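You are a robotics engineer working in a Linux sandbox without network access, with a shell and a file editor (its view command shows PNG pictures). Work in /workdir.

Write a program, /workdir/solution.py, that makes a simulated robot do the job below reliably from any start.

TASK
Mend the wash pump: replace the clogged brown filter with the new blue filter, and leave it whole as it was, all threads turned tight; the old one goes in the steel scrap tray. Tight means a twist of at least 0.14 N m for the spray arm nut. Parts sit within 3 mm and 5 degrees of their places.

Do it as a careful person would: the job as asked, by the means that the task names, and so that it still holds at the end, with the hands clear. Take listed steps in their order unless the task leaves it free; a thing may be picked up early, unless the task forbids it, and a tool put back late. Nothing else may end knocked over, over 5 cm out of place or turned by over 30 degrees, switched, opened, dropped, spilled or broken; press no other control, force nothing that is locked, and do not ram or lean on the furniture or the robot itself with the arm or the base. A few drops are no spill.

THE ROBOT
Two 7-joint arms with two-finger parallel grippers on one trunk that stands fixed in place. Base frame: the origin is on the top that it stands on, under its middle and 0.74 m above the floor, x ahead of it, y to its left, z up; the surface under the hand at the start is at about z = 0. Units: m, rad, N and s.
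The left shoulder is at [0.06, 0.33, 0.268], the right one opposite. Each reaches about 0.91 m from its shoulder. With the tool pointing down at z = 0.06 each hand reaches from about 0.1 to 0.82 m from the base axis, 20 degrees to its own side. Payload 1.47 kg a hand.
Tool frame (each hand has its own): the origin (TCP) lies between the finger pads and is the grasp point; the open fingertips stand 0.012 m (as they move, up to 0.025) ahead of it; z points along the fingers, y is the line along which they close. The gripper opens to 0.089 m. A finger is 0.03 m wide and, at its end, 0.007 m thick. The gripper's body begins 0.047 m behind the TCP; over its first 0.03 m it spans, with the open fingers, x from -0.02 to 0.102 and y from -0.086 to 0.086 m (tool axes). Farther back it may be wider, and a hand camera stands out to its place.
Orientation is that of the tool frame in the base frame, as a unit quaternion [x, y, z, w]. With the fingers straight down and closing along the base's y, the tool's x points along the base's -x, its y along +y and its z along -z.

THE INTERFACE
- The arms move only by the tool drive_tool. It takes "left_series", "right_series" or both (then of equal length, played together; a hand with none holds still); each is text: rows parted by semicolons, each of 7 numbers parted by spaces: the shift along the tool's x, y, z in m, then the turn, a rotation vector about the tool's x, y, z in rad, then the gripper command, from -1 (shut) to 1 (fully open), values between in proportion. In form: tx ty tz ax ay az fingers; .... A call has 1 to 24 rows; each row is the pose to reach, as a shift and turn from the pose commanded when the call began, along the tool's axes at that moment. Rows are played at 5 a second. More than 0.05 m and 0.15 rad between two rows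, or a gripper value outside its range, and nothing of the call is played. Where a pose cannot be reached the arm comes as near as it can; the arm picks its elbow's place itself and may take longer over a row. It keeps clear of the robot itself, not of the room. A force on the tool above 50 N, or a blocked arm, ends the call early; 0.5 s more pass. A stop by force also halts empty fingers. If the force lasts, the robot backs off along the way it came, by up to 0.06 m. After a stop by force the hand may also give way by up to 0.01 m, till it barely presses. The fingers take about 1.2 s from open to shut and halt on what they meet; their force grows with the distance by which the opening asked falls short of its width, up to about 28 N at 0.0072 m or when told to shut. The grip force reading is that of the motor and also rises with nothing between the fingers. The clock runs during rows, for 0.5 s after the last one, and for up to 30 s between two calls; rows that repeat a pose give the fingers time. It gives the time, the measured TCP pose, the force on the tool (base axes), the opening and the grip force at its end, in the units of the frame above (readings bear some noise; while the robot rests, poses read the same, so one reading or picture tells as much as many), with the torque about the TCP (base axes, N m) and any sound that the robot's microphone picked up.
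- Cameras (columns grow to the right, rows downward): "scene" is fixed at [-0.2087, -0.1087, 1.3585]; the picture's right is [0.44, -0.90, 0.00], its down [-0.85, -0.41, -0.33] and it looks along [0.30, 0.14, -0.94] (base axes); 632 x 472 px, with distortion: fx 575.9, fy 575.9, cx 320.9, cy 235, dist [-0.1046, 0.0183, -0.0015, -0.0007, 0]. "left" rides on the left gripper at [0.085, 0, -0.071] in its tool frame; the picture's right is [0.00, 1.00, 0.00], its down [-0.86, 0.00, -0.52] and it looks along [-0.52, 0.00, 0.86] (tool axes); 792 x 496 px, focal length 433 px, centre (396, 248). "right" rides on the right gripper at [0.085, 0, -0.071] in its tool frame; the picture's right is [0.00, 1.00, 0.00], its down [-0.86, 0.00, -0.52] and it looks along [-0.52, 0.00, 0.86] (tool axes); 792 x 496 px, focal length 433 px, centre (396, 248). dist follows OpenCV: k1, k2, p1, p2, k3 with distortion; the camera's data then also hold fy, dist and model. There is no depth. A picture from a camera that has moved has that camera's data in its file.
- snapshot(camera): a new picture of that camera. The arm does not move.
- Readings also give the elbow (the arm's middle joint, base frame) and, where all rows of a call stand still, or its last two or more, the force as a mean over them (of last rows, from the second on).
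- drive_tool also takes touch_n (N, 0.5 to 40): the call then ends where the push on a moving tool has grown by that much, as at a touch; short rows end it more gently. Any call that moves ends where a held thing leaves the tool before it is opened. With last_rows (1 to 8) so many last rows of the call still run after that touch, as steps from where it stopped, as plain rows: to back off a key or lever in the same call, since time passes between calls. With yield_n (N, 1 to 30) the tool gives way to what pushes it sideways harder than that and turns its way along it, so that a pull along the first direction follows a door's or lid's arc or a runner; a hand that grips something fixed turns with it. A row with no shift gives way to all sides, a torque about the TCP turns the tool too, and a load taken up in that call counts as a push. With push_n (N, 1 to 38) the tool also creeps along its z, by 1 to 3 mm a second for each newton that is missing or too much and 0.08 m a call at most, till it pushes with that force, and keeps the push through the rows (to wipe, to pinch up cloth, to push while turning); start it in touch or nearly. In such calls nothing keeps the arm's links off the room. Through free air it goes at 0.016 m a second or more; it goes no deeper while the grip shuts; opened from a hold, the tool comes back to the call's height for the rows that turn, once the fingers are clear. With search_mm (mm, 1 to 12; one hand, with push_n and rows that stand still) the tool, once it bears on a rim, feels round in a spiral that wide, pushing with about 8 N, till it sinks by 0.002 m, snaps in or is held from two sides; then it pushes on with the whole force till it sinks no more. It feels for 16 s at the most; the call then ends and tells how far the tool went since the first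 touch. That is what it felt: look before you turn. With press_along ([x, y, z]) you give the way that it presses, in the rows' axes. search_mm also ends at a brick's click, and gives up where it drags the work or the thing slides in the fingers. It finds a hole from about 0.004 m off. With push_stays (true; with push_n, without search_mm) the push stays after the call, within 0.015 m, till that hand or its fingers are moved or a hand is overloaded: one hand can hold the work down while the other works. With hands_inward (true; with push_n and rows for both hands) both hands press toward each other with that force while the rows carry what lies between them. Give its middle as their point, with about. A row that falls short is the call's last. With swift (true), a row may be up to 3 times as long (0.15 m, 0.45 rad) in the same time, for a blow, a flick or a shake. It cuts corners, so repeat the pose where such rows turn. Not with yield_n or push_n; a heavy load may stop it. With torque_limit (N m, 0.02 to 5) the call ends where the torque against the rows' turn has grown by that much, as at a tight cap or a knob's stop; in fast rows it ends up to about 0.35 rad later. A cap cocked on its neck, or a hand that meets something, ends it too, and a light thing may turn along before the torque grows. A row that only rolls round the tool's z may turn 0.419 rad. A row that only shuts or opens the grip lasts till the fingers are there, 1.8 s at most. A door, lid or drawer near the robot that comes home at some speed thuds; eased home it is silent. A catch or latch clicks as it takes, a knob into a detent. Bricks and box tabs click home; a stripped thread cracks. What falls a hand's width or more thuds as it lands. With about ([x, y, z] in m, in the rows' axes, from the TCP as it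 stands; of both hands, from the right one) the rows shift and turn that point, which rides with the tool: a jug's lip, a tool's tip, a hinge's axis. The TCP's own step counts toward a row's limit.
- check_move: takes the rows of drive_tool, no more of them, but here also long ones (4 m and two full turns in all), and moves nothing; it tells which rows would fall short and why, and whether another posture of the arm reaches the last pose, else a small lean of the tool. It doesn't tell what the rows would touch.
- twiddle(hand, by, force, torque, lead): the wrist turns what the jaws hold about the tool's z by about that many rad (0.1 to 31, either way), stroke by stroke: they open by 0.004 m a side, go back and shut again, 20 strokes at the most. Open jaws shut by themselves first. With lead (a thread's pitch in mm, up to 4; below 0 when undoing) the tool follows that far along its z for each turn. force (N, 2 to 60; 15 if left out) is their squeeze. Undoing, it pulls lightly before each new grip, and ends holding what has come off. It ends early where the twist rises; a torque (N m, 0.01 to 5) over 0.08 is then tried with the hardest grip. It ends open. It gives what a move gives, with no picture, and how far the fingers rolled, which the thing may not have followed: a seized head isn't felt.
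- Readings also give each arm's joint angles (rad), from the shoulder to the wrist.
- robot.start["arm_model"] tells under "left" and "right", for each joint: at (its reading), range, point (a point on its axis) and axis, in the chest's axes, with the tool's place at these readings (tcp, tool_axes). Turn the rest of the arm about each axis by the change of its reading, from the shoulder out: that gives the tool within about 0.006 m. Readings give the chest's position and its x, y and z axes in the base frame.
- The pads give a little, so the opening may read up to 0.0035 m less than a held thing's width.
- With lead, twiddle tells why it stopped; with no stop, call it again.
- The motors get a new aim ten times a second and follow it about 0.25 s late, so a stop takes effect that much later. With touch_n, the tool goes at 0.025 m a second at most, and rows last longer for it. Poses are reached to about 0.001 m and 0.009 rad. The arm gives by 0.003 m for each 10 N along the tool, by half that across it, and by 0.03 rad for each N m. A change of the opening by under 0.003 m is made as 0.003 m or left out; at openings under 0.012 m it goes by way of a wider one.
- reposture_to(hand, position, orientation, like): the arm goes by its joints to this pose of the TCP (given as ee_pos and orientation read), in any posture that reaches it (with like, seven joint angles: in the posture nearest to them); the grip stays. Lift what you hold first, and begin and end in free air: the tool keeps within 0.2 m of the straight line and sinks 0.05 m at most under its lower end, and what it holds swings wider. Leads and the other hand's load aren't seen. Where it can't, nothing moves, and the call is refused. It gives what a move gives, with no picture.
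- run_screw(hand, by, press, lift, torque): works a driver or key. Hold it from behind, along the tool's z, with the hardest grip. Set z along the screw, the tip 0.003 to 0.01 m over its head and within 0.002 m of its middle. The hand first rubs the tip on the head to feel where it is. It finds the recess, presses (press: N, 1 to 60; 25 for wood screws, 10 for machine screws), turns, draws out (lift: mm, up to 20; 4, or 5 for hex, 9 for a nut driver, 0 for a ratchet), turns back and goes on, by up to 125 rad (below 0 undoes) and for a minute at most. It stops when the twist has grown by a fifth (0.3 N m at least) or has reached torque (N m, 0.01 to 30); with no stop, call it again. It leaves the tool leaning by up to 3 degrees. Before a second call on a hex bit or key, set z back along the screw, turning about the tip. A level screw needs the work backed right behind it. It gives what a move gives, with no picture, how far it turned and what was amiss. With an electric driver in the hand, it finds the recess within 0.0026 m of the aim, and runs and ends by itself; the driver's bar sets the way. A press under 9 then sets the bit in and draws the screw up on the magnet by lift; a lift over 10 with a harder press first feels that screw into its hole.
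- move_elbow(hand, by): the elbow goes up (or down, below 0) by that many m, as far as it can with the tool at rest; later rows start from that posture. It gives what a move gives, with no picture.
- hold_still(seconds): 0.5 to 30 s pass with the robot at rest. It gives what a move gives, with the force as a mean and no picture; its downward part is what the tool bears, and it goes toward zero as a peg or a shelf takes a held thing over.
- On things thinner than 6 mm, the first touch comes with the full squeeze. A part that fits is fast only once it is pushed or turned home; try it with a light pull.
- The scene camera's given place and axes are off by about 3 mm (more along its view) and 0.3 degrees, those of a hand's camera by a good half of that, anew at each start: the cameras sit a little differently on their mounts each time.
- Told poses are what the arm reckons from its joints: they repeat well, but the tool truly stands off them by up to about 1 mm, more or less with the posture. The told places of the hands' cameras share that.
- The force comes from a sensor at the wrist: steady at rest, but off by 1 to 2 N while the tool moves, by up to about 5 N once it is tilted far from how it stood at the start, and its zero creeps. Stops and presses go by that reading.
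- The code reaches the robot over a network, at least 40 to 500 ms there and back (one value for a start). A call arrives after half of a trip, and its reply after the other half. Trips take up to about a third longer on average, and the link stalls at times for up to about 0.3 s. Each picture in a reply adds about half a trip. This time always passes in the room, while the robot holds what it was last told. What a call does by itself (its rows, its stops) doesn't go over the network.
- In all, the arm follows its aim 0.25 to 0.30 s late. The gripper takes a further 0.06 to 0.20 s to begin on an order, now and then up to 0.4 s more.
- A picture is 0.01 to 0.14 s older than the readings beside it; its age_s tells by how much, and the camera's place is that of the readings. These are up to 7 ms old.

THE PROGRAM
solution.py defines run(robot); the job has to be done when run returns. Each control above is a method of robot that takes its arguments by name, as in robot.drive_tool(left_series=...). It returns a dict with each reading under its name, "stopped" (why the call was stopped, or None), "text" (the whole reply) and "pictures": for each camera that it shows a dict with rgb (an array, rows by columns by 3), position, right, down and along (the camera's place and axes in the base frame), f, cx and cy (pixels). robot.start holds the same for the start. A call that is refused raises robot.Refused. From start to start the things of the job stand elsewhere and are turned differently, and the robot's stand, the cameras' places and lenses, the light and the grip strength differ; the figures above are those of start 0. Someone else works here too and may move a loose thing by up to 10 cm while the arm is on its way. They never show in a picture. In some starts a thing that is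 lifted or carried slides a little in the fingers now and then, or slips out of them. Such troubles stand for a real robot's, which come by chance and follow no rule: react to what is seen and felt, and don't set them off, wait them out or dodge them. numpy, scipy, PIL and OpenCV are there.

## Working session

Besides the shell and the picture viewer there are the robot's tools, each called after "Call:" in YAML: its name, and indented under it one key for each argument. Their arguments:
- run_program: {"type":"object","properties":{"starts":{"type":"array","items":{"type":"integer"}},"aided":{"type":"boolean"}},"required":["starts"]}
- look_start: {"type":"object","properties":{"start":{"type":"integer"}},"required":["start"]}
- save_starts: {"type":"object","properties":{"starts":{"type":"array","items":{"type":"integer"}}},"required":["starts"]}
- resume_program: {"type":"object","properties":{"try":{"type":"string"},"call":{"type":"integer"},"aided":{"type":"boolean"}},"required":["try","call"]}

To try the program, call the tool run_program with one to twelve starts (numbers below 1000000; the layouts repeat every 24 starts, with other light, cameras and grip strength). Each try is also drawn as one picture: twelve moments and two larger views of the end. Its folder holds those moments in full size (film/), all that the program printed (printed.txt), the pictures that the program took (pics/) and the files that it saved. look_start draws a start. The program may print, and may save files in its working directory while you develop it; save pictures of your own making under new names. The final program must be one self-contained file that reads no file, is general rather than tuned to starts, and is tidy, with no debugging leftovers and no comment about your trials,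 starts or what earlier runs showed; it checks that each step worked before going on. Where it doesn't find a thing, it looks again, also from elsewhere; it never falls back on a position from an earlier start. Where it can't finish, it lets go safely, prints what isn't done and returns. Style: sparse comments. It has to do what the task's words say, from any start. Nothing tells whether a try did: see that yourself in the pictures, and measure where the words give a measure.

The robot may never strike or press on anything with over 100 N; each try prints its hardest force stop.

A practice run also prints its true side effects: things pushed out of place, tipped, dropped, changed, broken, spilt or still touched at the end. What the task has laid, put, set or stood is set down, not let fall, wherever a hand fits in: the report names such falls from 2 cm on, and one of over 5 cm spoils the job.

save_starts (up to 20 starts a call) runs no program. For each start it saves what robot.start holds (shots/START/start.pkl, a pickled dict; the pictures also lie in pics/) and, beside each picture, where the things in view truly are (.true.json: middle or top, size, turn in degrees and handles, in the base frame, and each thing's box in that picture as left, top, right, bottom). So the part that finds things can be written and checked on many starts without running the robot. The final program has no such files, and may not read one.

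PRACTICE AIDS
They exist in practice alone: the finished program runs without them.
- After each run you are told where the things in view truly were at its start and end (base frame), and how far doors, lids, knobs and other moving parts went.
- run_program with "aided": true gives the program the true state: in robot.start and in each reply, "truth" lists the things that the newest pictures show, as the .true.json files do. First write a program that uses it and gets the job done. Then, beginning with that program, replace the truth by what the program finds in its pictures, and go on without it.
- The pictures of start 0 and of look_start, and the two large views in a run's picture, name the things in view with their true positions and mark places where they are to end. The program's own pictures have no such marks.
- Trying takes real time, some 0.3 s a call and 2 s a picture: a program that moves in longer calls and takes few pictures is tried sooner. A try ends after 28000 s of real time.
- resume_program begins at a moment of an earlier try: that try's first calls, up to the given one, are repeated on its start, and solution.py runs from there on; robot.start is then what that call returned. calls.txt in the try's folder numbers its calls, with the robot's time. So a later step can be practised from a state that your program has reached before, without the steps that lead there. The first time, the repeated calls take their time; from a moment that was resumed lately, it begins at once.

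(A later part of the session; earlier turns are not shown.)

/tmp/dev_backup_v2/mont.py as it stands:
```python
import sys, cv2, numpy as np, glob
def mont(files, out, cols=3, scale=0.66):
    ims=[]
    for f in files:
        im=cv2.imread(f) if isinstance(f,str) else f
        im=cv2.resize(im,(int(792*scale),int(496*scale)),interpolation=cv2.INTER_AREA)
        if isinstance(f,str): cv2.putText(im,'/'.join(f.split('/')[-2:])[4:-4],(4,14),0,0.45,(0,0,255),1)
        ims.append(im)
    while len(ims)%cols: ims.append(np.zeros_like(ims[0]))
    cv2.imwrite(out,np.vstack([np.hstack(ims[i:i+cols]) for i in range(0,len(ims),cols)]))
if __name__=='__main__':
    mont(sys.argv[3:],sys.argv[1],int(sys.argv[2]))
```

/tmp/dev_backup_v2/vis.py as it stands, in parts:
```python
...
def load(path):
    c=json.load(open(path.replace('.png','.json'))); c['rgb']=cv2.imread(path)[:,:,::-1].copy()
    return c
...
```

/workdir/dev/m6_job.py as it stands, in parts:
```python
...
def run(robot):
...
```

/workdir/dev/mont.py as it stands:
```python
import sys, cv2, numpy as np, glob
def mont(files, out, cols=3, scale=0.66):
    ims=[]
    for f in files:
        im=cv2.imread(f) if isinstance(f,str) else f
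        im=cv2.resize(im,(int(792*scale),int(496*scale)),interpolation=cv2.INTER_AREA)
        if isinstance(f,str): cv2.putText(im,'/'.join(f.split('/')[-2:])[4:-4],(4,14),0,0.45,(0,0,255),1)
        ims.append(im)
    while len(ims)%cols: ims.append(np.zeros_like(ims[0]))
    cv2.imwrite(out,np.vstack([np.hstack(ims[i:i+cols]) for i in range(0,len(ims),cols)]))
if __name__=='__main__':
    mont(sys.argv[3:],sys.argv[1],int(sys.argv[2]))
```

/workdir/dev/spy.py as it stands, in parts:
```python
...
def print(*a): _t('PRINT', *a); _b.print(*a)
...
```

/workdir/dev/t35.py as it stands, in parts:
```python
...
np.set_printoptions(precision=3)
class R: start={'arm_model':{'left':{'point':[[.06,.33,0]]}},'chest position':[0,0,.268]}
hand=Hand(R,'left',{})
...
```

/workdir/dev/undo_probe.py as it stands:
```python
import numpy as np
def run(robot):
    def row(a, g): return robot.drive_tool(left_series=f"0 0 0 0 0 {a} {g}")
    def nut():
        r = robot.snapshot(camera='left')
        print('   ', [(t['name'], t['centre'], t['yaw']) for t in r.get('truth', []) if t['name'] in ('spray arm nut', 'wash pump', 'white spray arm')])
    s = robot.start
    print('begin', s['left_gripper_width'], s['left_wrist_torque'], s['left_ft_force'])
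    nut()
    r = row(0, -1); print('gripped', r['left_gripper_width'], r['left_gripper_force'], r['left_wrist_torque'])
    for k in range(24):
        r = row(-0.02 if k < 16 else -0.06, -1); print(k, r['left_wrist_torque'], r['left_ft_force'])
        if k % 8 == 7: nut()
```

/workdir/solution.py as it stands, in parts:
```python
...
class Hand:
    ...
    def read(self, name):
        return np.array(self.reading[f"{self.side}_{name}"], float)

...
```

Call:
run_program:
  starts: [6012,6013,6014,6015,6016,6017,6018,6019,6020,6021,6022,6023]
  aided: false

```text
start 6012: the program ran to its end; ended at 496 s after 330 calls; force stops 0; side effects: none; picture: runs/047_start6012/film.png
truly, at the start (base frame, m): blue filter middle [0.216, 0.391, 0.015], turned 18.0 degrees; white spray arm middle [0.17, 0.15, 0.087], turned -90.0 degrees; spray arm nut middle [0.17, 0.15, 0.11], turned -90.0 degrees; clogged brown filter middle [0.17, 0.15, 0.061], turned -90.0 degrees; pump scrap top [0.2, -0.16, 0.004], turned -90.0 degrees; leaflet middle [0.509, 0.074, 0.133], turned -91.0 degrees; wash pump middle [0.17, 0.141, 0.057], turned -90.0 degrees; steel scrap tray middle [0.2, -0.16, 0.011], turned -90.0 degrees
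truly, at the end (base frame, m): blue filter middle [0.17, 0.149, 0.061], turned -63.0 degrees; white spray arm middle [0.169, 0.15, 0.087], turned -90.0 degrees; spray arm nut middle [0.17, 0.15, 0.11], turned -77.0 degrees; clogged brown filter middle [0.2, -0.161, 0.019], turned -106.0 degrees; pump scrap top [0.2, -0.16, 0.004], turned -90.0 degrees; wash pump middle [0.17, 0.141, 0.057], turned -90.0 degrees; leaflet middle [0.509, 0.074, 0.133], turned -91.0 degrees; steel scrap tray middle [0.2, -0.16, 0.011], turned -90.0 degrees
The pump has its new filter, the nut is tight and the old filter is in the tray.

start 6013: the program ran to its end; ended at 428 s after 316 calls; force stops 0; side effects: none; picture: runs/047_start6013/film.png
truly, at the start (base frame, m): blue filter middle [0.318, 0.453, 0.015], turned 163.0 degrees; white spray arm middle [0.17, 0.15, 0.087], turned -90.0 degrees; spray arm nut middle [0.17, 0.15, 0.11], turned -90.0 degrees; clogged brown filter middle [0.17, 0.15, 0.061], turned -90.0 degrees; pump scrap top [0.2, -0.16, 0.004], turned -90.0 degrees; leaflet middle [0.541, 0.148, 0.133], turned -93.0 degrees; wash pump middle [0.17, 0.141, 0.057], turned -90.0 degrees; steel scrap tray middle [0.2, -0.16, 0.011], turned -90.0 degrees
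truly, at the end (base frame, m): blue filter middle [0.17, 0.151, 0.061], turned 78.0 degrees; white spray arm middle [0.17, 0.15, 0.087], turned -90.0 degrees; spray arm nut middle [0.17, 0.151, 0.11], turned -52.0 degrees; clogged brown filter middle [0.201, -0.162, 0.019], turned -105.0 degrees; pump scrap top [0.2, -0.16, 0.004], turned -90.0 degrees; wash pump middle [0.17, 0.142, 0.057], turned -90.0 degrees; steel scrap tray middle [0.2, -0.16, 0.011], turned -90.0 degrees; leaflet middle [0.541, 0.148, 0.133], turned -93.0 degrees
The pump has its new filter, the nut is tight and the old filter is in the tray.

start 6014: the program ran to its end; ended at 625 s after 335 calls; force stops 0; side effects: none; picture: runs/047_start6014/film.png
truly, at the start (base frame, m): blue filter middle [0.247, 0.406, 0.015], turned -23.0 degrees; white spray arm middle [0.17, 0.15, 0.087], turned -90.0 degrees; spray arm nut middle [0.17, 0.15, 0.11], turned -90.0 degrees; clogged brown filter middle [0.17, 0.15, 0.061], turned -90.0 degrees; pump scrap top [0.2, -0.16, 0.004], turned -90.0 degrees; leaflet middle [0.459, 0.042, 0.133], turned -83.0 degrees; wash pump middle [0.17, 0.141, 0.057], turned -90.0 degrees
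truly, at the end (base frame, m): blue filter middle [0.171, 0.15, 0.061], turned -104.0 degrees; white spray arm middle [0.17, 0.149, 0.087], turned -90.0 degrees; spray arm nut middle [0.17, 0.15, 0.11], turned -80.0 degrees; clogged brown filter middle [0.2, -0.162, 0.019], turned -106.0 degrees; pump scrap top [0.2, -0.16, 0.004], turned -90.0 degrees; wash pump middle [0.17, 0.142, 0.057], turned -90.0 degrees; leaflet middle [0.459, 0.042, 0.133], turned -83.0 degrees; steel scrap tray middle [0.2, -0.16, 0.011], turned -90.0 degrees
The pump has its new filter, the nut is tight and the old filter is in the tray.

start 6015: the program ran to its end; ended at 451 s after 326 calls; force stops 0; side effects: none; picture: runs/047_start6015/film.png
truly, at the start (base frame, m): blue filter middle [0.225, 0.438, 0.015], turned 66.0 degrees; white spray arm middle [0.17, 0.15, 0.087], turned -90.0 degrees; spray arm nut middle [0.17, 0.15, 0.11], turned -90.0 degrees; clogged brown filter middle [0.17, 0.15, 0.061], turned -90.0 degrees; pump scrap top [0.2, -0.16, 0.004], turned -90.0 degrees; leaflet middle [0.478, 0.136, 0.133], turned -80.0 degrees; wash pump middle [0.17, 0.141, 0.057], turned -90.0 degrees; steel scrap tray middle [0.2, -0.16, 0.011], turned -90.0 degrees
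truly, at the end (base frame, m): blue filter middle [0.17, 0.15, 0.061], turned -26.0 degrees; white spray arm middle [0.17, 0.149, 0.087], turned -90.0 degrees; spray arm nut middle [0.17, 0.15, 0.11], turned -68.0 degrees; clogged brown filter middle [0.2, -0.161, 0.019], turned -105.0 degrees; pump scrap top [0.2, -0.16, 0.004], turned -90.0 degrees; wash pump middle [0.17, 0.141, 0.057], turned -90.0 degrees; leaflet middle [0.478, 0.136, 0.133], turned -80.0 degrees; steel scrap tray middle [0.2, -0.16, 0.011], turned -90.0 degrees
The pump has its new filter, the nut is tight and the old filter is in the tray.

start 6016: the program ran to its end; ended at 508 s after 344 calls; force stops 0; side effects: none; picture: runs/047_start6016/film.png
truly, at the start (base frame, m): blue filter middle [0.223, 0.521, 0.015], turned -130.0 degrees; white spray arm middle [0.17, 0.15, 0.087], turned -90.0 degrees; spray arm nut middle [0.17, 0.15, 0.11], turned -90.0 degrees; clogged brown filter middle [0.17, 0.15, 0.061], turned -90.0 degrees; pump scrap top [0.2, -0.16, 0.004], turned -90.0 degrees; leaflet middle [0.424, 0.029, 0.133], turned -93.0 degrees; wash pump middle [0.17, 0.141, 0.057], turned -90.0 degrees
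truly, at the end (base frame, m): blue filter middle [0.169, 0.15, 0.061], turned 122.0 degrees; white spray arm middle [0.17, 0.149, 0.087], turned -90.0 degrees; spray arm nut middle [0.17, 0.15, 0.11], turned -79.0 degrees; clogged brown filter middle [0.201, -0.162, 0.019], turned -105.0 degrees; pump scrap top [0.2, -0.16, 0.004], turned -90.0 degrees; wash pump middle [0.17, 0.141, 0.057], turned -90.0 degrees; leaflet middle [0.424, 0.029, 0.133], turned -93.0 degrees; steel scrap tray middle [0.2, -0.16, 0.011], turned -90.0 degrees
The pump has its new filter, the nut is tight and the old filter is in the tray.

start 6017: the program ran to its end; ended at 508 s after 359 calls; force stops 0; side effects: none; picture: runs/047_start6017/film.png
truly, at the start (base frame, m): blue filter middle [0.279, 0.425, 0.015], turned -139.0 degrees; white spray arm middle [0.17, 0.15, 0.087], turned -90.0 degrees; spray arm nut middle [0.17, 0.15, 0.11], turned -90.0 degrees; clogged brown filter middle [0.17, 0.15, 0.061], turned -90.0 degrees; pump scrap top [0.2, -0.16, 0.004], turned -90.0 degrees; leaflet middle [0.525, 0.273, 0.133], turned -83.0 degrees; wash pump middle [0.17, 0.141, 0.057], turned -90.0 degrees; steel scrap tray middle [0.2, -0.16, 0.011], turned -90.0 degrees
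truly, at the end (base frame, m): blue filter middle [0.17, 0.15, 0.061], turned 138.0 degrees; white spray arm middle [0.17, 0.149, 0.087], turned -90.0 degrees; spray arm nut middle [0.17, 0.15, 0.11], turned -80.0 degrees; clogged brown filter middle [0.2, -0.161, 0.019], turned -105.0 degrees; pump scrap top [0.2, -0.16, 0.004], turned -90.0 degrees; wash pump middle [0.17, 0.141, 0.057], turned -90.0 degrees; steel scrap tray middle [0.2, -0.16, 0.011], turned -90.0 degrees; leaflet middle [0.525, 0.273, 0.133], turned -83.0 degrees
The pump has its new filter, the nut is tight and the old filter is in the tray.

start 6018: the program ran to its end; ended at 535 s after 340 calls; force stops 0; side effects: none; picture: runs/047_start6018/film.png
truly, at the start (base frame, m): blue filter middle [0.301, 0.419, 0.015], turned 8.0 degrees; white spray arm middle [0.17, 0.15, 0.087], turned -90.0 degrees; spray arm nut middle [0.17, 0.15, 0.11], turned -90.0 degrees; clogged brown filter middle [0.17, 0.15, 0.061], turned -90.0 degrees; pump scrap top [0.2, -0.16, 0.004], turned -90.0 degrees; leaflet middle [0.45, 0.06, 0.133], turned -96.0 degrees; wash pump middle [0.17, 0.141, 0.057], turned -90.0 degrees
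truly, at the end (base frame, m): blue filter middle [0.171, 0.149, 0.061], turned -72.0 degrees; white spray arm middle [0.169, 0.149, 0.087], turned -90.0 degrees; spray arm nut middle [0.17, 0.15, 0.11], turned -76.0 degrees; clogged brown filter middle [0.2, -0.161, 0.019], turned -106.0 degrees; pump scrap top [0.2, -0.16, 0.004], turned -90.0 degrees; wash pump middle [0.17, 0.141, 0.057], turned -90.0 degrees; leaflet middle [0.45, 0.06, 0.133], turned -96.0 degrees; steel scrap tray middle [0.2, -0.16, 0.011], turned -90.0 degrees
The pump has its new filter, the nut is tight and the old filter is in the tray.

start 6019: the program ran to its end; ended at 515 s after 338 calls; force stops 0; side effects: none; picture: runs/047_start6019/film.png
truly, at the start (base frame, m): blue filter middle [0.205, 0.473, 0.015], turned -125.0 degrees; white spray arm middle [0.17, 0.15, 0.087], turned -90.0 degrees; spray arm nut middle [0.17, 0.15, 0.11], turned -90.0 degrees; clogged brown filter middle [0.17, 0.15, 0.061], turned -90.0 degrees; pump scrap top [0.2, -0.16, 0.004], turned -90.0 degrees; leaflet middle [0.534, 0.093, 0.133], turned -87.0 degrees; wash pump middle [0.17, 0.141, 0.057], turned -90.0 degrees; steel scrap tray middle [0.2, -0.16, 0.011], turned -90.0 degrees
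truly, at the end (base frame, m): blue filter middle [0.169, 0.15, 0.061], turned 146.0 degrees; white spray arm middle [0.17, 0.15, 0.087], turned -90.0 degrees; spray arm nut middle [0.17, 0.15, 0.11], turned -77.0 degrees; clogged brown filter middle [0.2, -0.161, 0.019], turned -108.0 degrees; pump scrap top [0.2, -0.16, 0.004], turned -90.0 degrees; wash pump middle [0.17, 0.141, 0.057], turned -90.0 degrees; leaflet middle [0.534, 0.093, 0.133], turned -87.0 degrees; steel scrap tray middle [0.2, -0.16, 0.011], turned -90.0 degrees
The pump has its new filter, the nut is tight and the old filter is in the tray.

start 6020: the program ran to its end; ended at 556 s after 338 calls; force stops 0; side effects: none; picture: runs/047_start6020/film.png
truly, at the start (base frame, m): blue filter middle [0.163, 0.484, 0.015], turned 123.0 degrees; white spray arm middle [0.17, 0.15, 0.087], turned -90.0 degrees; spray arm nut middle [0.17, 0.15, 0.11], turned -90.0 degrees; clogged brown filter middle [0.17, 0.15, 0.061], turned -90.0 degrees; leaflet middle [0.447, 0.041, 0.133], turned -93.0 degrees
truly, at the end (base frame, m): blue filter middle [0.17, 0.15, 0.061], turned 8.0 degrees; white spray arm middle [0.169, 0.15, 0.087], turned -90.0 degrees; spray arm nut middle [0.17, 0.15, 0.11], turned -78.0 degrees; wash pump middle [0.17, 0.142, 0.057], turned -90.0 degrees; leaflet middle [0.447, 0.041, 0.133], turned -93.0 degrees; steel scrap tray middle [0.2, -0.16, 0.011], turned -90.0 degrees
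The pump has its new filter, the nut is tight and the old filter is in the tray.

start 6021: the program ran to its end; ended at 452 s after 345 calls; force stops 0; side effects: none; picture: runs/047_start6021/film.png
truly, at the start (base frame, m): blue filter middle [0.294, 0.394, 0.015], turned 69.0 degrees; white spray arm middle [0.17, 0.15, 0.087], turned -90.0 degrees; spray arm nut middle [0.17, 0.15, 0.11], turned -90.0 degrees; clogged brown filter middle [0.17, 0.15, 0.061], turned -90.0 degrees; pump scrap top [0.2, -0.16, 0.004], turned -90.0 degrees; leaflet middle [0.52, 0.093, 0.133], turned -86.0 degrees; wash pump middle [0.17, 0.141, 0.057], turned -90.0 degrees
truly, at the end (base frame, m): blue filter middle [0.171, 0.15, 0.061], turned -5.0 degrees; white spray arm middle [0.17, 0.149, 0.087], turned -90.0 degrees; spray arm nut middle [0.17, 0.15, 0.11], turned -85.0 degrees; clogged brown filter middle [0.201, -0.162, 0.019], turned -106.0 degrees; pump scrap top [0.2, -0.16, 0.004], turned -90.0 degrees; wash pump middle [0.17, 0.141, 0.057], turned -90.0 degrees; leaflet middle [0.52, 0.093, 0.133], turned -86.0 degrees; steel scrap tray middle [0.2, -0.16, 0.011], turned -90.0 degrees
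The pump has its new filter, the nut is tight and the old filter is in the tray.

start 6022: the program ran to its end; ended at 475 s after 321 calls; force stops 0; side effects: none; picture: runs/047_start6022/film.png
truly, at the start (base frame, m): white spray arm middle [0.17, 0.15, 0.087], turned -90.0 degrees; spray arm nut middle [0.17, 0.15, 0.11], turned -90.0 degrees; clogged brown filter middle [0.17, 0.15, 0.061], turned -90.0 degrees; pump scrap top [0.2, -0.16, 0.004], turned -90.0 degrees; leaflet middle [0.436, 0.254, 0.133], turned -77.0 degrees; wash pump middle [0.17, 0.141, 0.057], turned -90.0 degrees
truly, at the end (base frame, m): blue filter middle [0.171, 0.15, 0.061], turned 105.0 degrees; white spray arm middle [0.171, 0.15, 0.087], turned -90.0 degrees; spray arm nut middle [0.17, 0.151, 0.11], turned -85.0 degrees; clogged brown filter middle [0.201, -0.161, 0.019], turned -106.0 degrees; pump scrap top [0.2, -0.16, 0.004], turned -90.0 degrees; wash pump middle [0.17, 0.142, 0.057], turned -90.0 degrees; leaflet middle [0.436, 0.254, 0.133], turned -77.0 degrees; steel scrap tray middle [0.2, -0.16, 0.011], turned -90.0 degrees
The pump has its new filter, the nut is tight and the old filter is in the tray.

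start 6023: the program ran to its end; ended at 509 s after 329 calls; force stops 0; side effects: none; picture: runs/047_start6023/film.png
truly, at the start (base frame, m): blue filter middle [0.295, 0.428, 0.015], turned -53.0 degrees; white spray arm middle [0.17, 0.15, 0.087], turned -90.0 degrees; spray arm nut middle [0.17, 0.15, 0.11], turned -90.0 degrees; clogged brown filter middle [0.17, 0.15, 0.061], turned -90.0 degrees; pump scrap top [0.2, -0.16, 0.004], turned -90.0 degrees; leaflet middle [0.523, 0.196, 0.133], turned -96.0 degrees; wash pump middle [0.17, 0.141, 0.057], turned -90.0 degrees; steel scrap tray middle [0.2, -0.16, 0.011], turned -90.0 degrees
truly, at the end (base frame, m): blue filter middle [0.17, 0.15, 0.061], turned -134.0 degrees; white spray arm middle [0.17, 0.151, 0.087], turned -90.0 degrees; spray arm nut middle [0.17, 0.15, 0.11], turned -45.0 degrees; clogged brown filter middle [0.201, -0.16, 0.019], turned -114.0 degrees; pump scrap top [0.2, -0.16, 0.004], turned -90.0 degrees; wash pump middle [0.17, 0.142, 0.057], turned -90.0 degrees; leaflet middle [0.523, 0.196, 0.133], turned -96.0 degrees; steel scrap tray middle [0.2, -0.16, 0.011], turned -90.0 degrees
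The pump has its new filter, the nut is tight and the old filter is in the tray.
```

```bash
cd /workdir/dev; fs=""; gs=""; for s in $(seq 6012 6023); do fs="$fs $(ls ../runs/047_start$s/pics/*_left.png | tail -1)"; done; python mont.py /tmp/me.png 3 $fs
python - <<'E'
import glob, json, subprocess, numpy as np
out=[]
for s in range(6012,6024):
    best=None
    for f in sorted(glob.glob(f'/workdir/runs/047_start{s}/pics/*_left.json'))[-14:]:
        d=json.load(open(f))
        p=d.get('position')
        if p is not None and p[1]<-0.1: best=f.replace('.json','.png')
    out.append(best); print(s,best)
subprocess.run(['python','mont.py','/tmp/tray.png','3',*[o for o in out if o]])
E
for s in 6013 6023; do echo $s; tail -15 ../runs/047_start$s/calls.txt; done
```

```text
6012 /workdir/runs/047_start6012/pics/366_left.png
6013 /workdir/runs/047_start6013/pics/348_left.png
6014 /workdir/runs/047_start6014/pics/374_left.png
6015 /workdir/runs/047_start6015/pics/360_left.png
6016 /workdir/runs/047_start6016/pics/379_left.png
6017 /workdir/runs/047_start6017/pics/396_left.png
6018 /workdir/runs/047_start6018/pics/378_left.png
6019 /workdir/runs/047_start6019/pics/374_left.png
6020 /workdir/runs/047_start6020/pics/375_left.png
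6021 /workdir/runs/047_start6021/pics/378_left.png
6022 /workdir/runs/047_start6022/pics/355_left.png
6023 /workdir/runs/047_start6023/pics/366_left.png
6013
302 410.3 s drive_tool
303 411.1 s drive_tool
304 411.9 s drive_tool
305 413.1 s drive_tool
306 414.4 s drive_tool
307 414.4 s check_move
308 418.5 s drive_tool
309 418.5 s snapshot
310 418.7 s check_move
311 422.7 s drive_tool
312 422.8 s snapshot
313 422.9 s check_move
314 426.4 s drive_tool
315 426.4 s snapshot
316 428.1 s drive_tool
6023
315 487.8 s drive_tool
316 488.8 s drive_tool
317 489.8 s drive_tool
318 491.8 s drive_tool
319 493.3 s drive_tool
320 493.5 s check_move
321 497.5 s drive_tool
322 497.8 s snapshot
323 498.3 s check_move
324 502.7 s drive_tool
325 503.0 s snapshot
326 503.4 s check_move
327 507.0 s drive_tool
328 507.3 s snapshot
329 509.2 s drive_tool
```

View /workdir/runs/047_start6020/film.png

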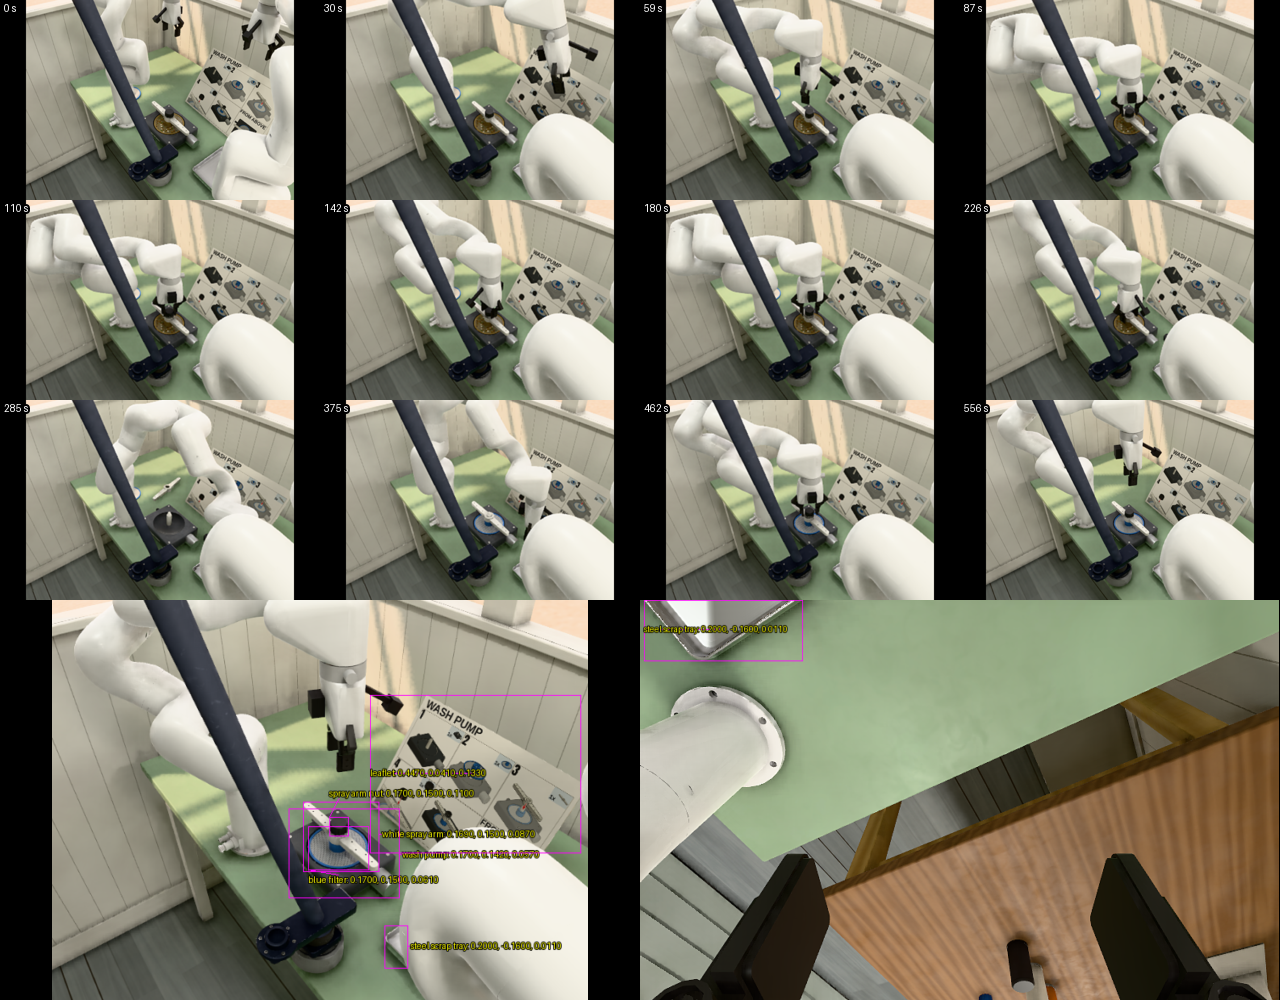

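View /tmp/tray.png

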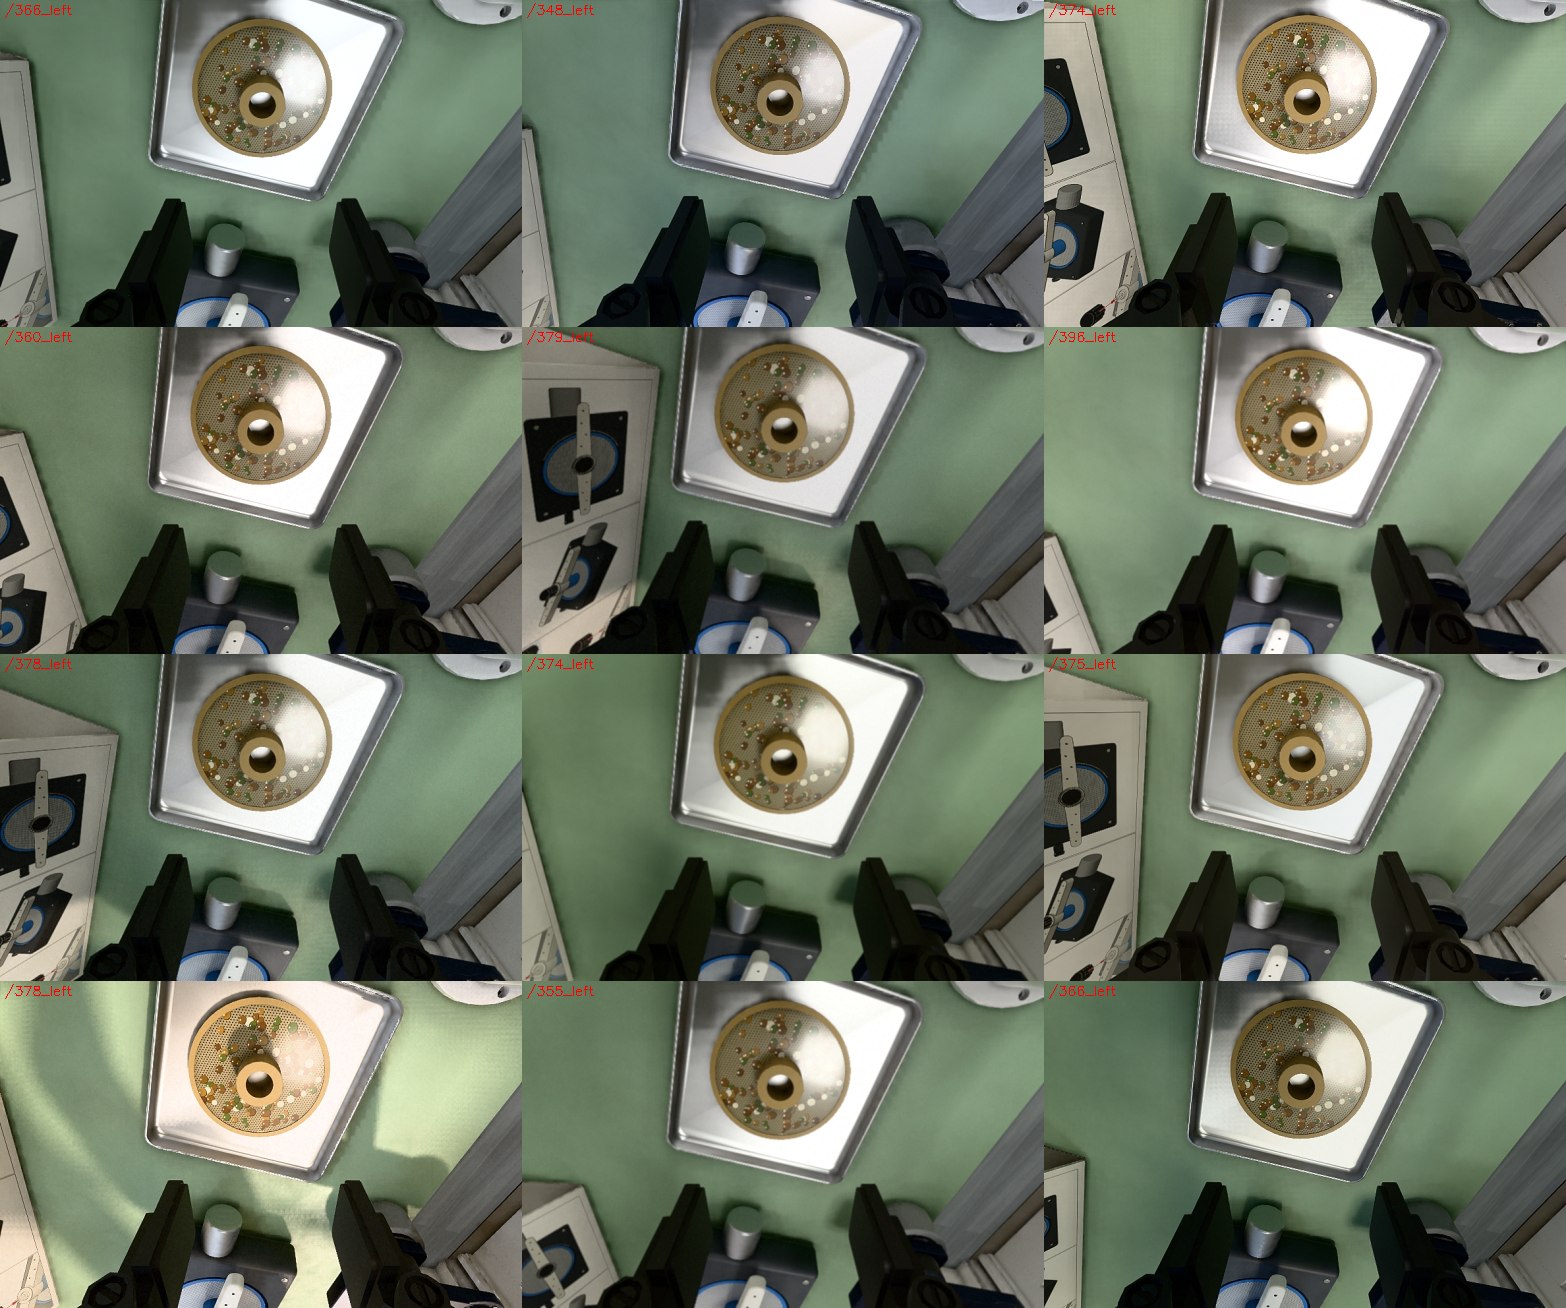

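View /tmp/me.png

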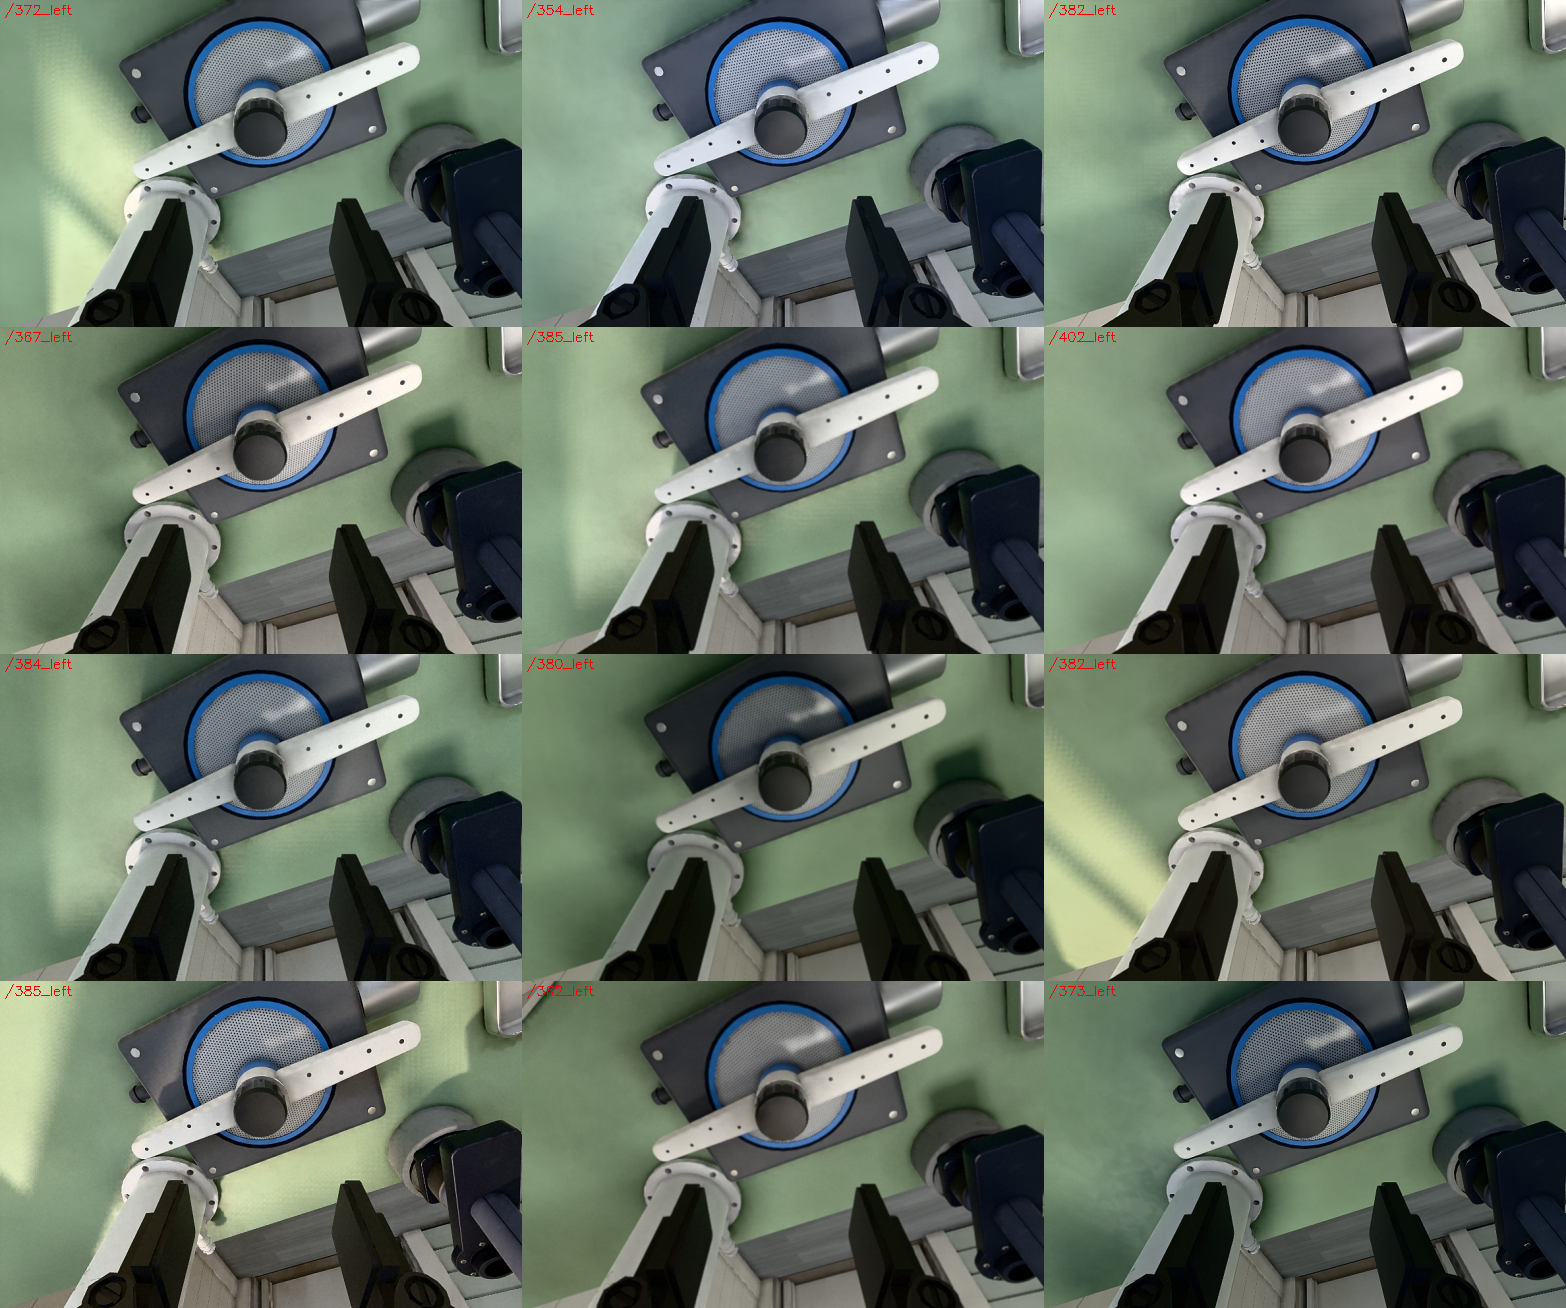

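```bash
cd /workdir; cp dev/undo_probe.py solution.py
```

```text
(no output)
```

Call:
resume_program:
  try: "047_start6023"
  call: 318
  aided: true

```text
start 6023: the program ran to its end; ended at 519 s after 29 calls; force stops 0; side effects: pump nut is still touched; picture: runs/048_start6023/film.png
truly, at the start (base frame, m): blue filter middle [0.295, 0.428, 0.015], turned -53.0 degrees; white spray arm middle [0.17, 0.15, 0.087], turned -90.0 degrees; spray arm nut middle [0.17, 0.15, 0.11], turned -90.0 degrees; clogged brown filter middle [0.17, 0.15, 0.061], turned -90.0 degrees; pump scrap top [0.2, -0.16, 0.004], turned -90.0 degrees; leaflet middle [0.523, 0.196, 0.133], turned -96.0 degrees; wash pump middle [0.17, 0.141, 0.057], turned -90.0 degrees; steel scrap tray middle [0.2, -0.16, 0.011], turned -90.0 degrees
truly, at the end (base frame, m): blue filter middle [0.17, 0.15, 0.061], turned -134.0 degrees; white spray arm middle [0.17, 0.151, 0.087], turned -90.0 degrees; spray arm nut middle [0.17, 0.15, 0.11], turned -3.0 degrees; clogged brown filter middle [0.201, -0.16, 0.019], turned -114.0 degrees; pump scrap top [0.2, -0.16, 0.004], turned -90.0 degrees; wash pump middle [0.17, 0.142, 0.057], turned -90.0 degrees; steel scrap tray middle [0.2, -0.16, 0.011], turned -90.0 degrees; leaflet middle [0.523, 0.196, 0.133], turned -96.0 degrees
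begin 0.06 [0.02, -0.04, 0.0] [-0.2, -0.1, -0.2]
    [('white spray arm', [0.17, 0.151, 0.087], -90.0), ('spray arm nut', [0.17, 0.15, 0.11], -45.0), ('wash pump', [0.17, 0.142, 0.057], -90.0)]
gripped 0.038 28.2 [0.03, -0.06, 0.02]
0 [0.08, 0.14, -0.2] [0.1, 3.2, 1.8]
1 [-0.01, -0.01, -0.23] [-0.2, 3.9, 1.9]
2 [-0.02, 0.0, -0.25] [-0.1, 3.7, 1.9]
3 [-0.01, -0.02, -0.23] [0.0, 3.6, 1.6]
4 [0.02, 0.0, -0.23] [0.2, 3.5, 1.8]
5 [0.0, -0.04, -0.21] [-0.1, 3.7, 1.6]
6 [0.02, -0.07, -0.2] [-0.2, 3.2, 1.7]
7 [-0.06, 0.02, -0.19] [0.1, 3.8, 1.8]
    [('white spray arm', [0.17, 0.151, 0.087], -90.0), ('spray arm nut', [0.17, 0.15, 0.11], -38.0), ('wash pump', [0.17, 0.142, 0.057], -90.0)]
8 [-0.03, 0.0, -0.18] [-0.3, 3.6, 2.0]
9 [-0.01, -0.04, -0.18] [-0.4, 3.6, 2.0]
10 [0.11, -0.06, -0.14] [-0.1, 2.7, 1.2]
11 [0.13, -0.03, -0.12] [0.7, 3.1, 1.6]
12 [-0.01, -0.05, -0.14] [0.0, 3.6, 1.8]
13 [0.05, -0.06, -0.13] [-0.4, 3.3, 1.8]
14 [0.2, -0.2, -0.08] [-0.6, 2.8, 1.7]
15 [0.05, -0.16, -0.12] [-0.8, 3.3, 1.9]
    [('white spray arm', [0.17, 0.151, 0.087], -90.0), ('spray arm nut', [0.17, 0.15, 0.11], -30.0), ('wash pump', [0.17, 0.142, 0.057], -90.0)]
16 [0.2, -0.04, -0.08] [-0.2, 3.0, 2.1]
17 [0.19, -0.03, -0.04] [-0.4, 2.9, 1.8]
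18 [0.17, -0.03, -0.03] [-0.7, 3.3, 2.1]
19 [0.21, -0.01, -0.02] [0.2, 3.1, 1.7]
20 [0.17, 0.01, -0.03] [-0.7, 3.0, 2.0]
21 [0.2, -0.07, -0.03] [0.0, 3.5, 2.2]
22 [0.22, -0.01, -0.03] [-0.7, 2.6, 1.7]
23 [0.09, -0.04, -0.02] [-0.1, 0.7, 0.5]
    [('white spray arm', [0.17, 0.151, 0.087], -90.0), ('spray arm nut', [0.17, 0.15, 0.11], -3.0), ('wash pump', [0.17, 0.142, 0.057], -90.0)]
```

Call:
resume_program:
  try: "047_start6013"
  call: 305
  aided: true

```text
start 6013: the program ran to its end; ended at 434 s after 29 calls; force stops 0; side effects: pump nut is still touched; picture: runs/049_start6013/film.png
truly, at the start (base frame, m): blue filter middle [0.318, 0.453, 0.015], turned 163.0 degrees; white spray arm middle [0.17, 0.15, 0.087], turned -90.0 degrees; spray arm nut middle [0.17, 0.15, 0.11], turned -90.0 degrees; clogged brown filter middle [0.17, 0.15, 0.061], turned -90.0 degrees; pump scrap top [0.2, -0.16, 0.004], turned -90.0 degrees; leaflet middle [0.541, 0.148, 0.133], turned -93.0 degrees; wash pump middle [0.17, 0.141, 0.057], turned -90.0 degrees; steel scrap tray middle [0.2, -0.16, 0.011], turned -90.0 degrees
truly, at the end (base frame, m): blue filter middle [0.17, 0.151, 0.061], turned 78.0 degrees; white spray arm middle [0.17, 0.15, 0.087], turned -90.0 degrees; spray arm nut middle [0.17, 0.151, 0.11], turned -7.0 degrees; clogged brown filter middle [0.201, -0.162, 0.019], turned -105.0 degrees; pump scrap top [0.2, -0.16, 0.004], turned -90.0 degrees; wash pump middle [0.17, 0.142, 0.057], turned -90.0 degrees; steel scrap tray middle [0.2, -0.16, 0.011], turned -90.0 degrees; leaflet middle [0.541, 0.148, 0.133], turned -93.0 degrees
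begin 0.0605 [0.04, 0.02, 0.01] [0.1, -0.2, -0.1]
    [('white spray arm', [0.17, 0.15, 0.087], -90.0), ('spray arm nut', [0.17, 0.151, 0.11], -52.0), ('wash pump', [0.17, 0.142, 0.057], -90.0)]
gripped 0.0373 22.7 [0.02, -0.03, 0.0]
0 [-0.02, -0.06, -0.25] [0.0, -0.3, -0.2]
1 [0.03, -0.01, -0.22] [0.2, 0.1, -0.2]
2 [-0.03, -0.02, -0.24] [0.2, 0.4, -0.2]
3 [-0.01, -0.01, -0.23] [0.1, 0.3, 0.3]
4 [0.02, -0.01, -0.22] [0.0, 0.0, 0.4]
5 [0.0, -0.03, -0.22] [-0.2, 0.1, -0.1]
6 [0.01, 0.02, -0.24] [0.1, -0.1, -0.1]
7 [-0.03, -0.03, -0.22] [0.1, 0.4, 0.3]
    [('white spray arm', [0.17, 0.15, 0.087], -90.0), ('spray arm nut', [0.17, 0.151, 0.11], -44.0), ('wash pump', [0.17, 0.142, 0.057], -90.0)]
8 [0.02, -0.02, -0.23] [0.2, 0.2, 0.2]
9 [-0.01, -0.01, -0.19] [0.1, 0.4, 0.1]
10 [-0.01, 0.01, -0.19] [0.3, -0.1, 0.0]
11 [-0.01, -0.06, -0.17] [-0.3, 0.2, 0.3]
12 [0.01, 0.02, -0.14] [0.0, -0.1, 0.2]
13 [0.01, 0.01, -0.17] [0.1, 0.0, 0.4]
14 [0.01, 0.01, -0.04] [0.1, 0.0, 0.2]
15 [0.0, -0.04, -0.15] [0.0, 0.4, 0.5]
    [('white spray arm', [0.17, 0.15, 0.087], -90.0), ('spray arm nut', [0.17, 0.151, 0.11], -35.0), ('wash pump', [0.17, 0.142, 0.057], -90.0)]
16 [0.03, -0.03, -0.1] [-0.4, 0.0, 0.1]
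17 [0.02, 0.0, -0.06] [-0.1, -0.1, 0.1]
18 [0.03, -0.03, -0.04] [0.3, 0.3, 0.2]
19 [0.0, 0.0, -0.02] [-0.6, -0.1, 0.2]
20 [0.02, -0.01, -0.03] [0.2, 0.3, 0.1]
21 [0.0, -0.02, -0.03] [-0.5, -0.1, -0.1]
22 [0.01, -0.01, -0.03] [-0.1, 0.0, -0.1]
23 [0.05, 0.0, -0.03] [-0.1, -0.2, 0.0]
    [('white spray arm', [0.17, 0.15, 0.087], -90.0), ('spray arm nut', [0.17, 0.151, 0.11], -7.0), ('wash pump', [0.17, 0.142, 0.057], -90.0)]
```

```bash
cd /workdir; cp dev/keep/v5_final.py solution.py; cmp solution.py runs/047_start6023/solution.py && echo "restored, identical to the last tried file"; grep -nE "open\(|pickle|json|truth|imwrite|import " solution.py; grep -c "#" solution.py; grep -h "Trying again\|Stopped" runs/043_*/printed.txt runs/045_*/printed.txt runs/047_*/printed.txt
```

```text
restored, identical to the last tried file
2:from contextlib import contextmanager, suppress
3:from dataclasses import dataclass
4:from itertools import product
6:import cv2
7:import numpy as np
8:from scipy.spatial.transform import Rotation
22
Trying again: the spray arm slipped out of the fingers.
Trying again: the blue filter slipped out of the fingers.
```

```bash
cd /workdir; cmp solution.py runs/047_start6023/solution.py && cmp solution.py dev/keep/v5_final.py && echo "identical to the last tried file"; python -c "compile(open('solution.py').read(),'solution.py','exec'); print('compiles')"; for d in runs/043_* runs/045_* runs/047_*; do cmp -s $d/solution.py solution.py || echo "differs: $d"; done; echo "tries: $(ls -d runs/043_* runs/045_* runs/047_* | wc -l)"; grep -H "Trying again\|Stopped" runs/043_*/printed.txt runs/045_*/printed.txt runs/047_*/printed.txt; grep -l "nut is tight" runs/043_*/printed.txt runs/045_*/printed.txt runs/047_*/printed.txt | wc -l
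```

```text
identical to the last tried file
compiles
tries: 30
runs/043_start5025/printed.txt:Trying again: the spray arm slipped out of the fingers.
runs/045_start6002/printed.txt:Trying again: the blue filter slipped out of the fingers.
30
```

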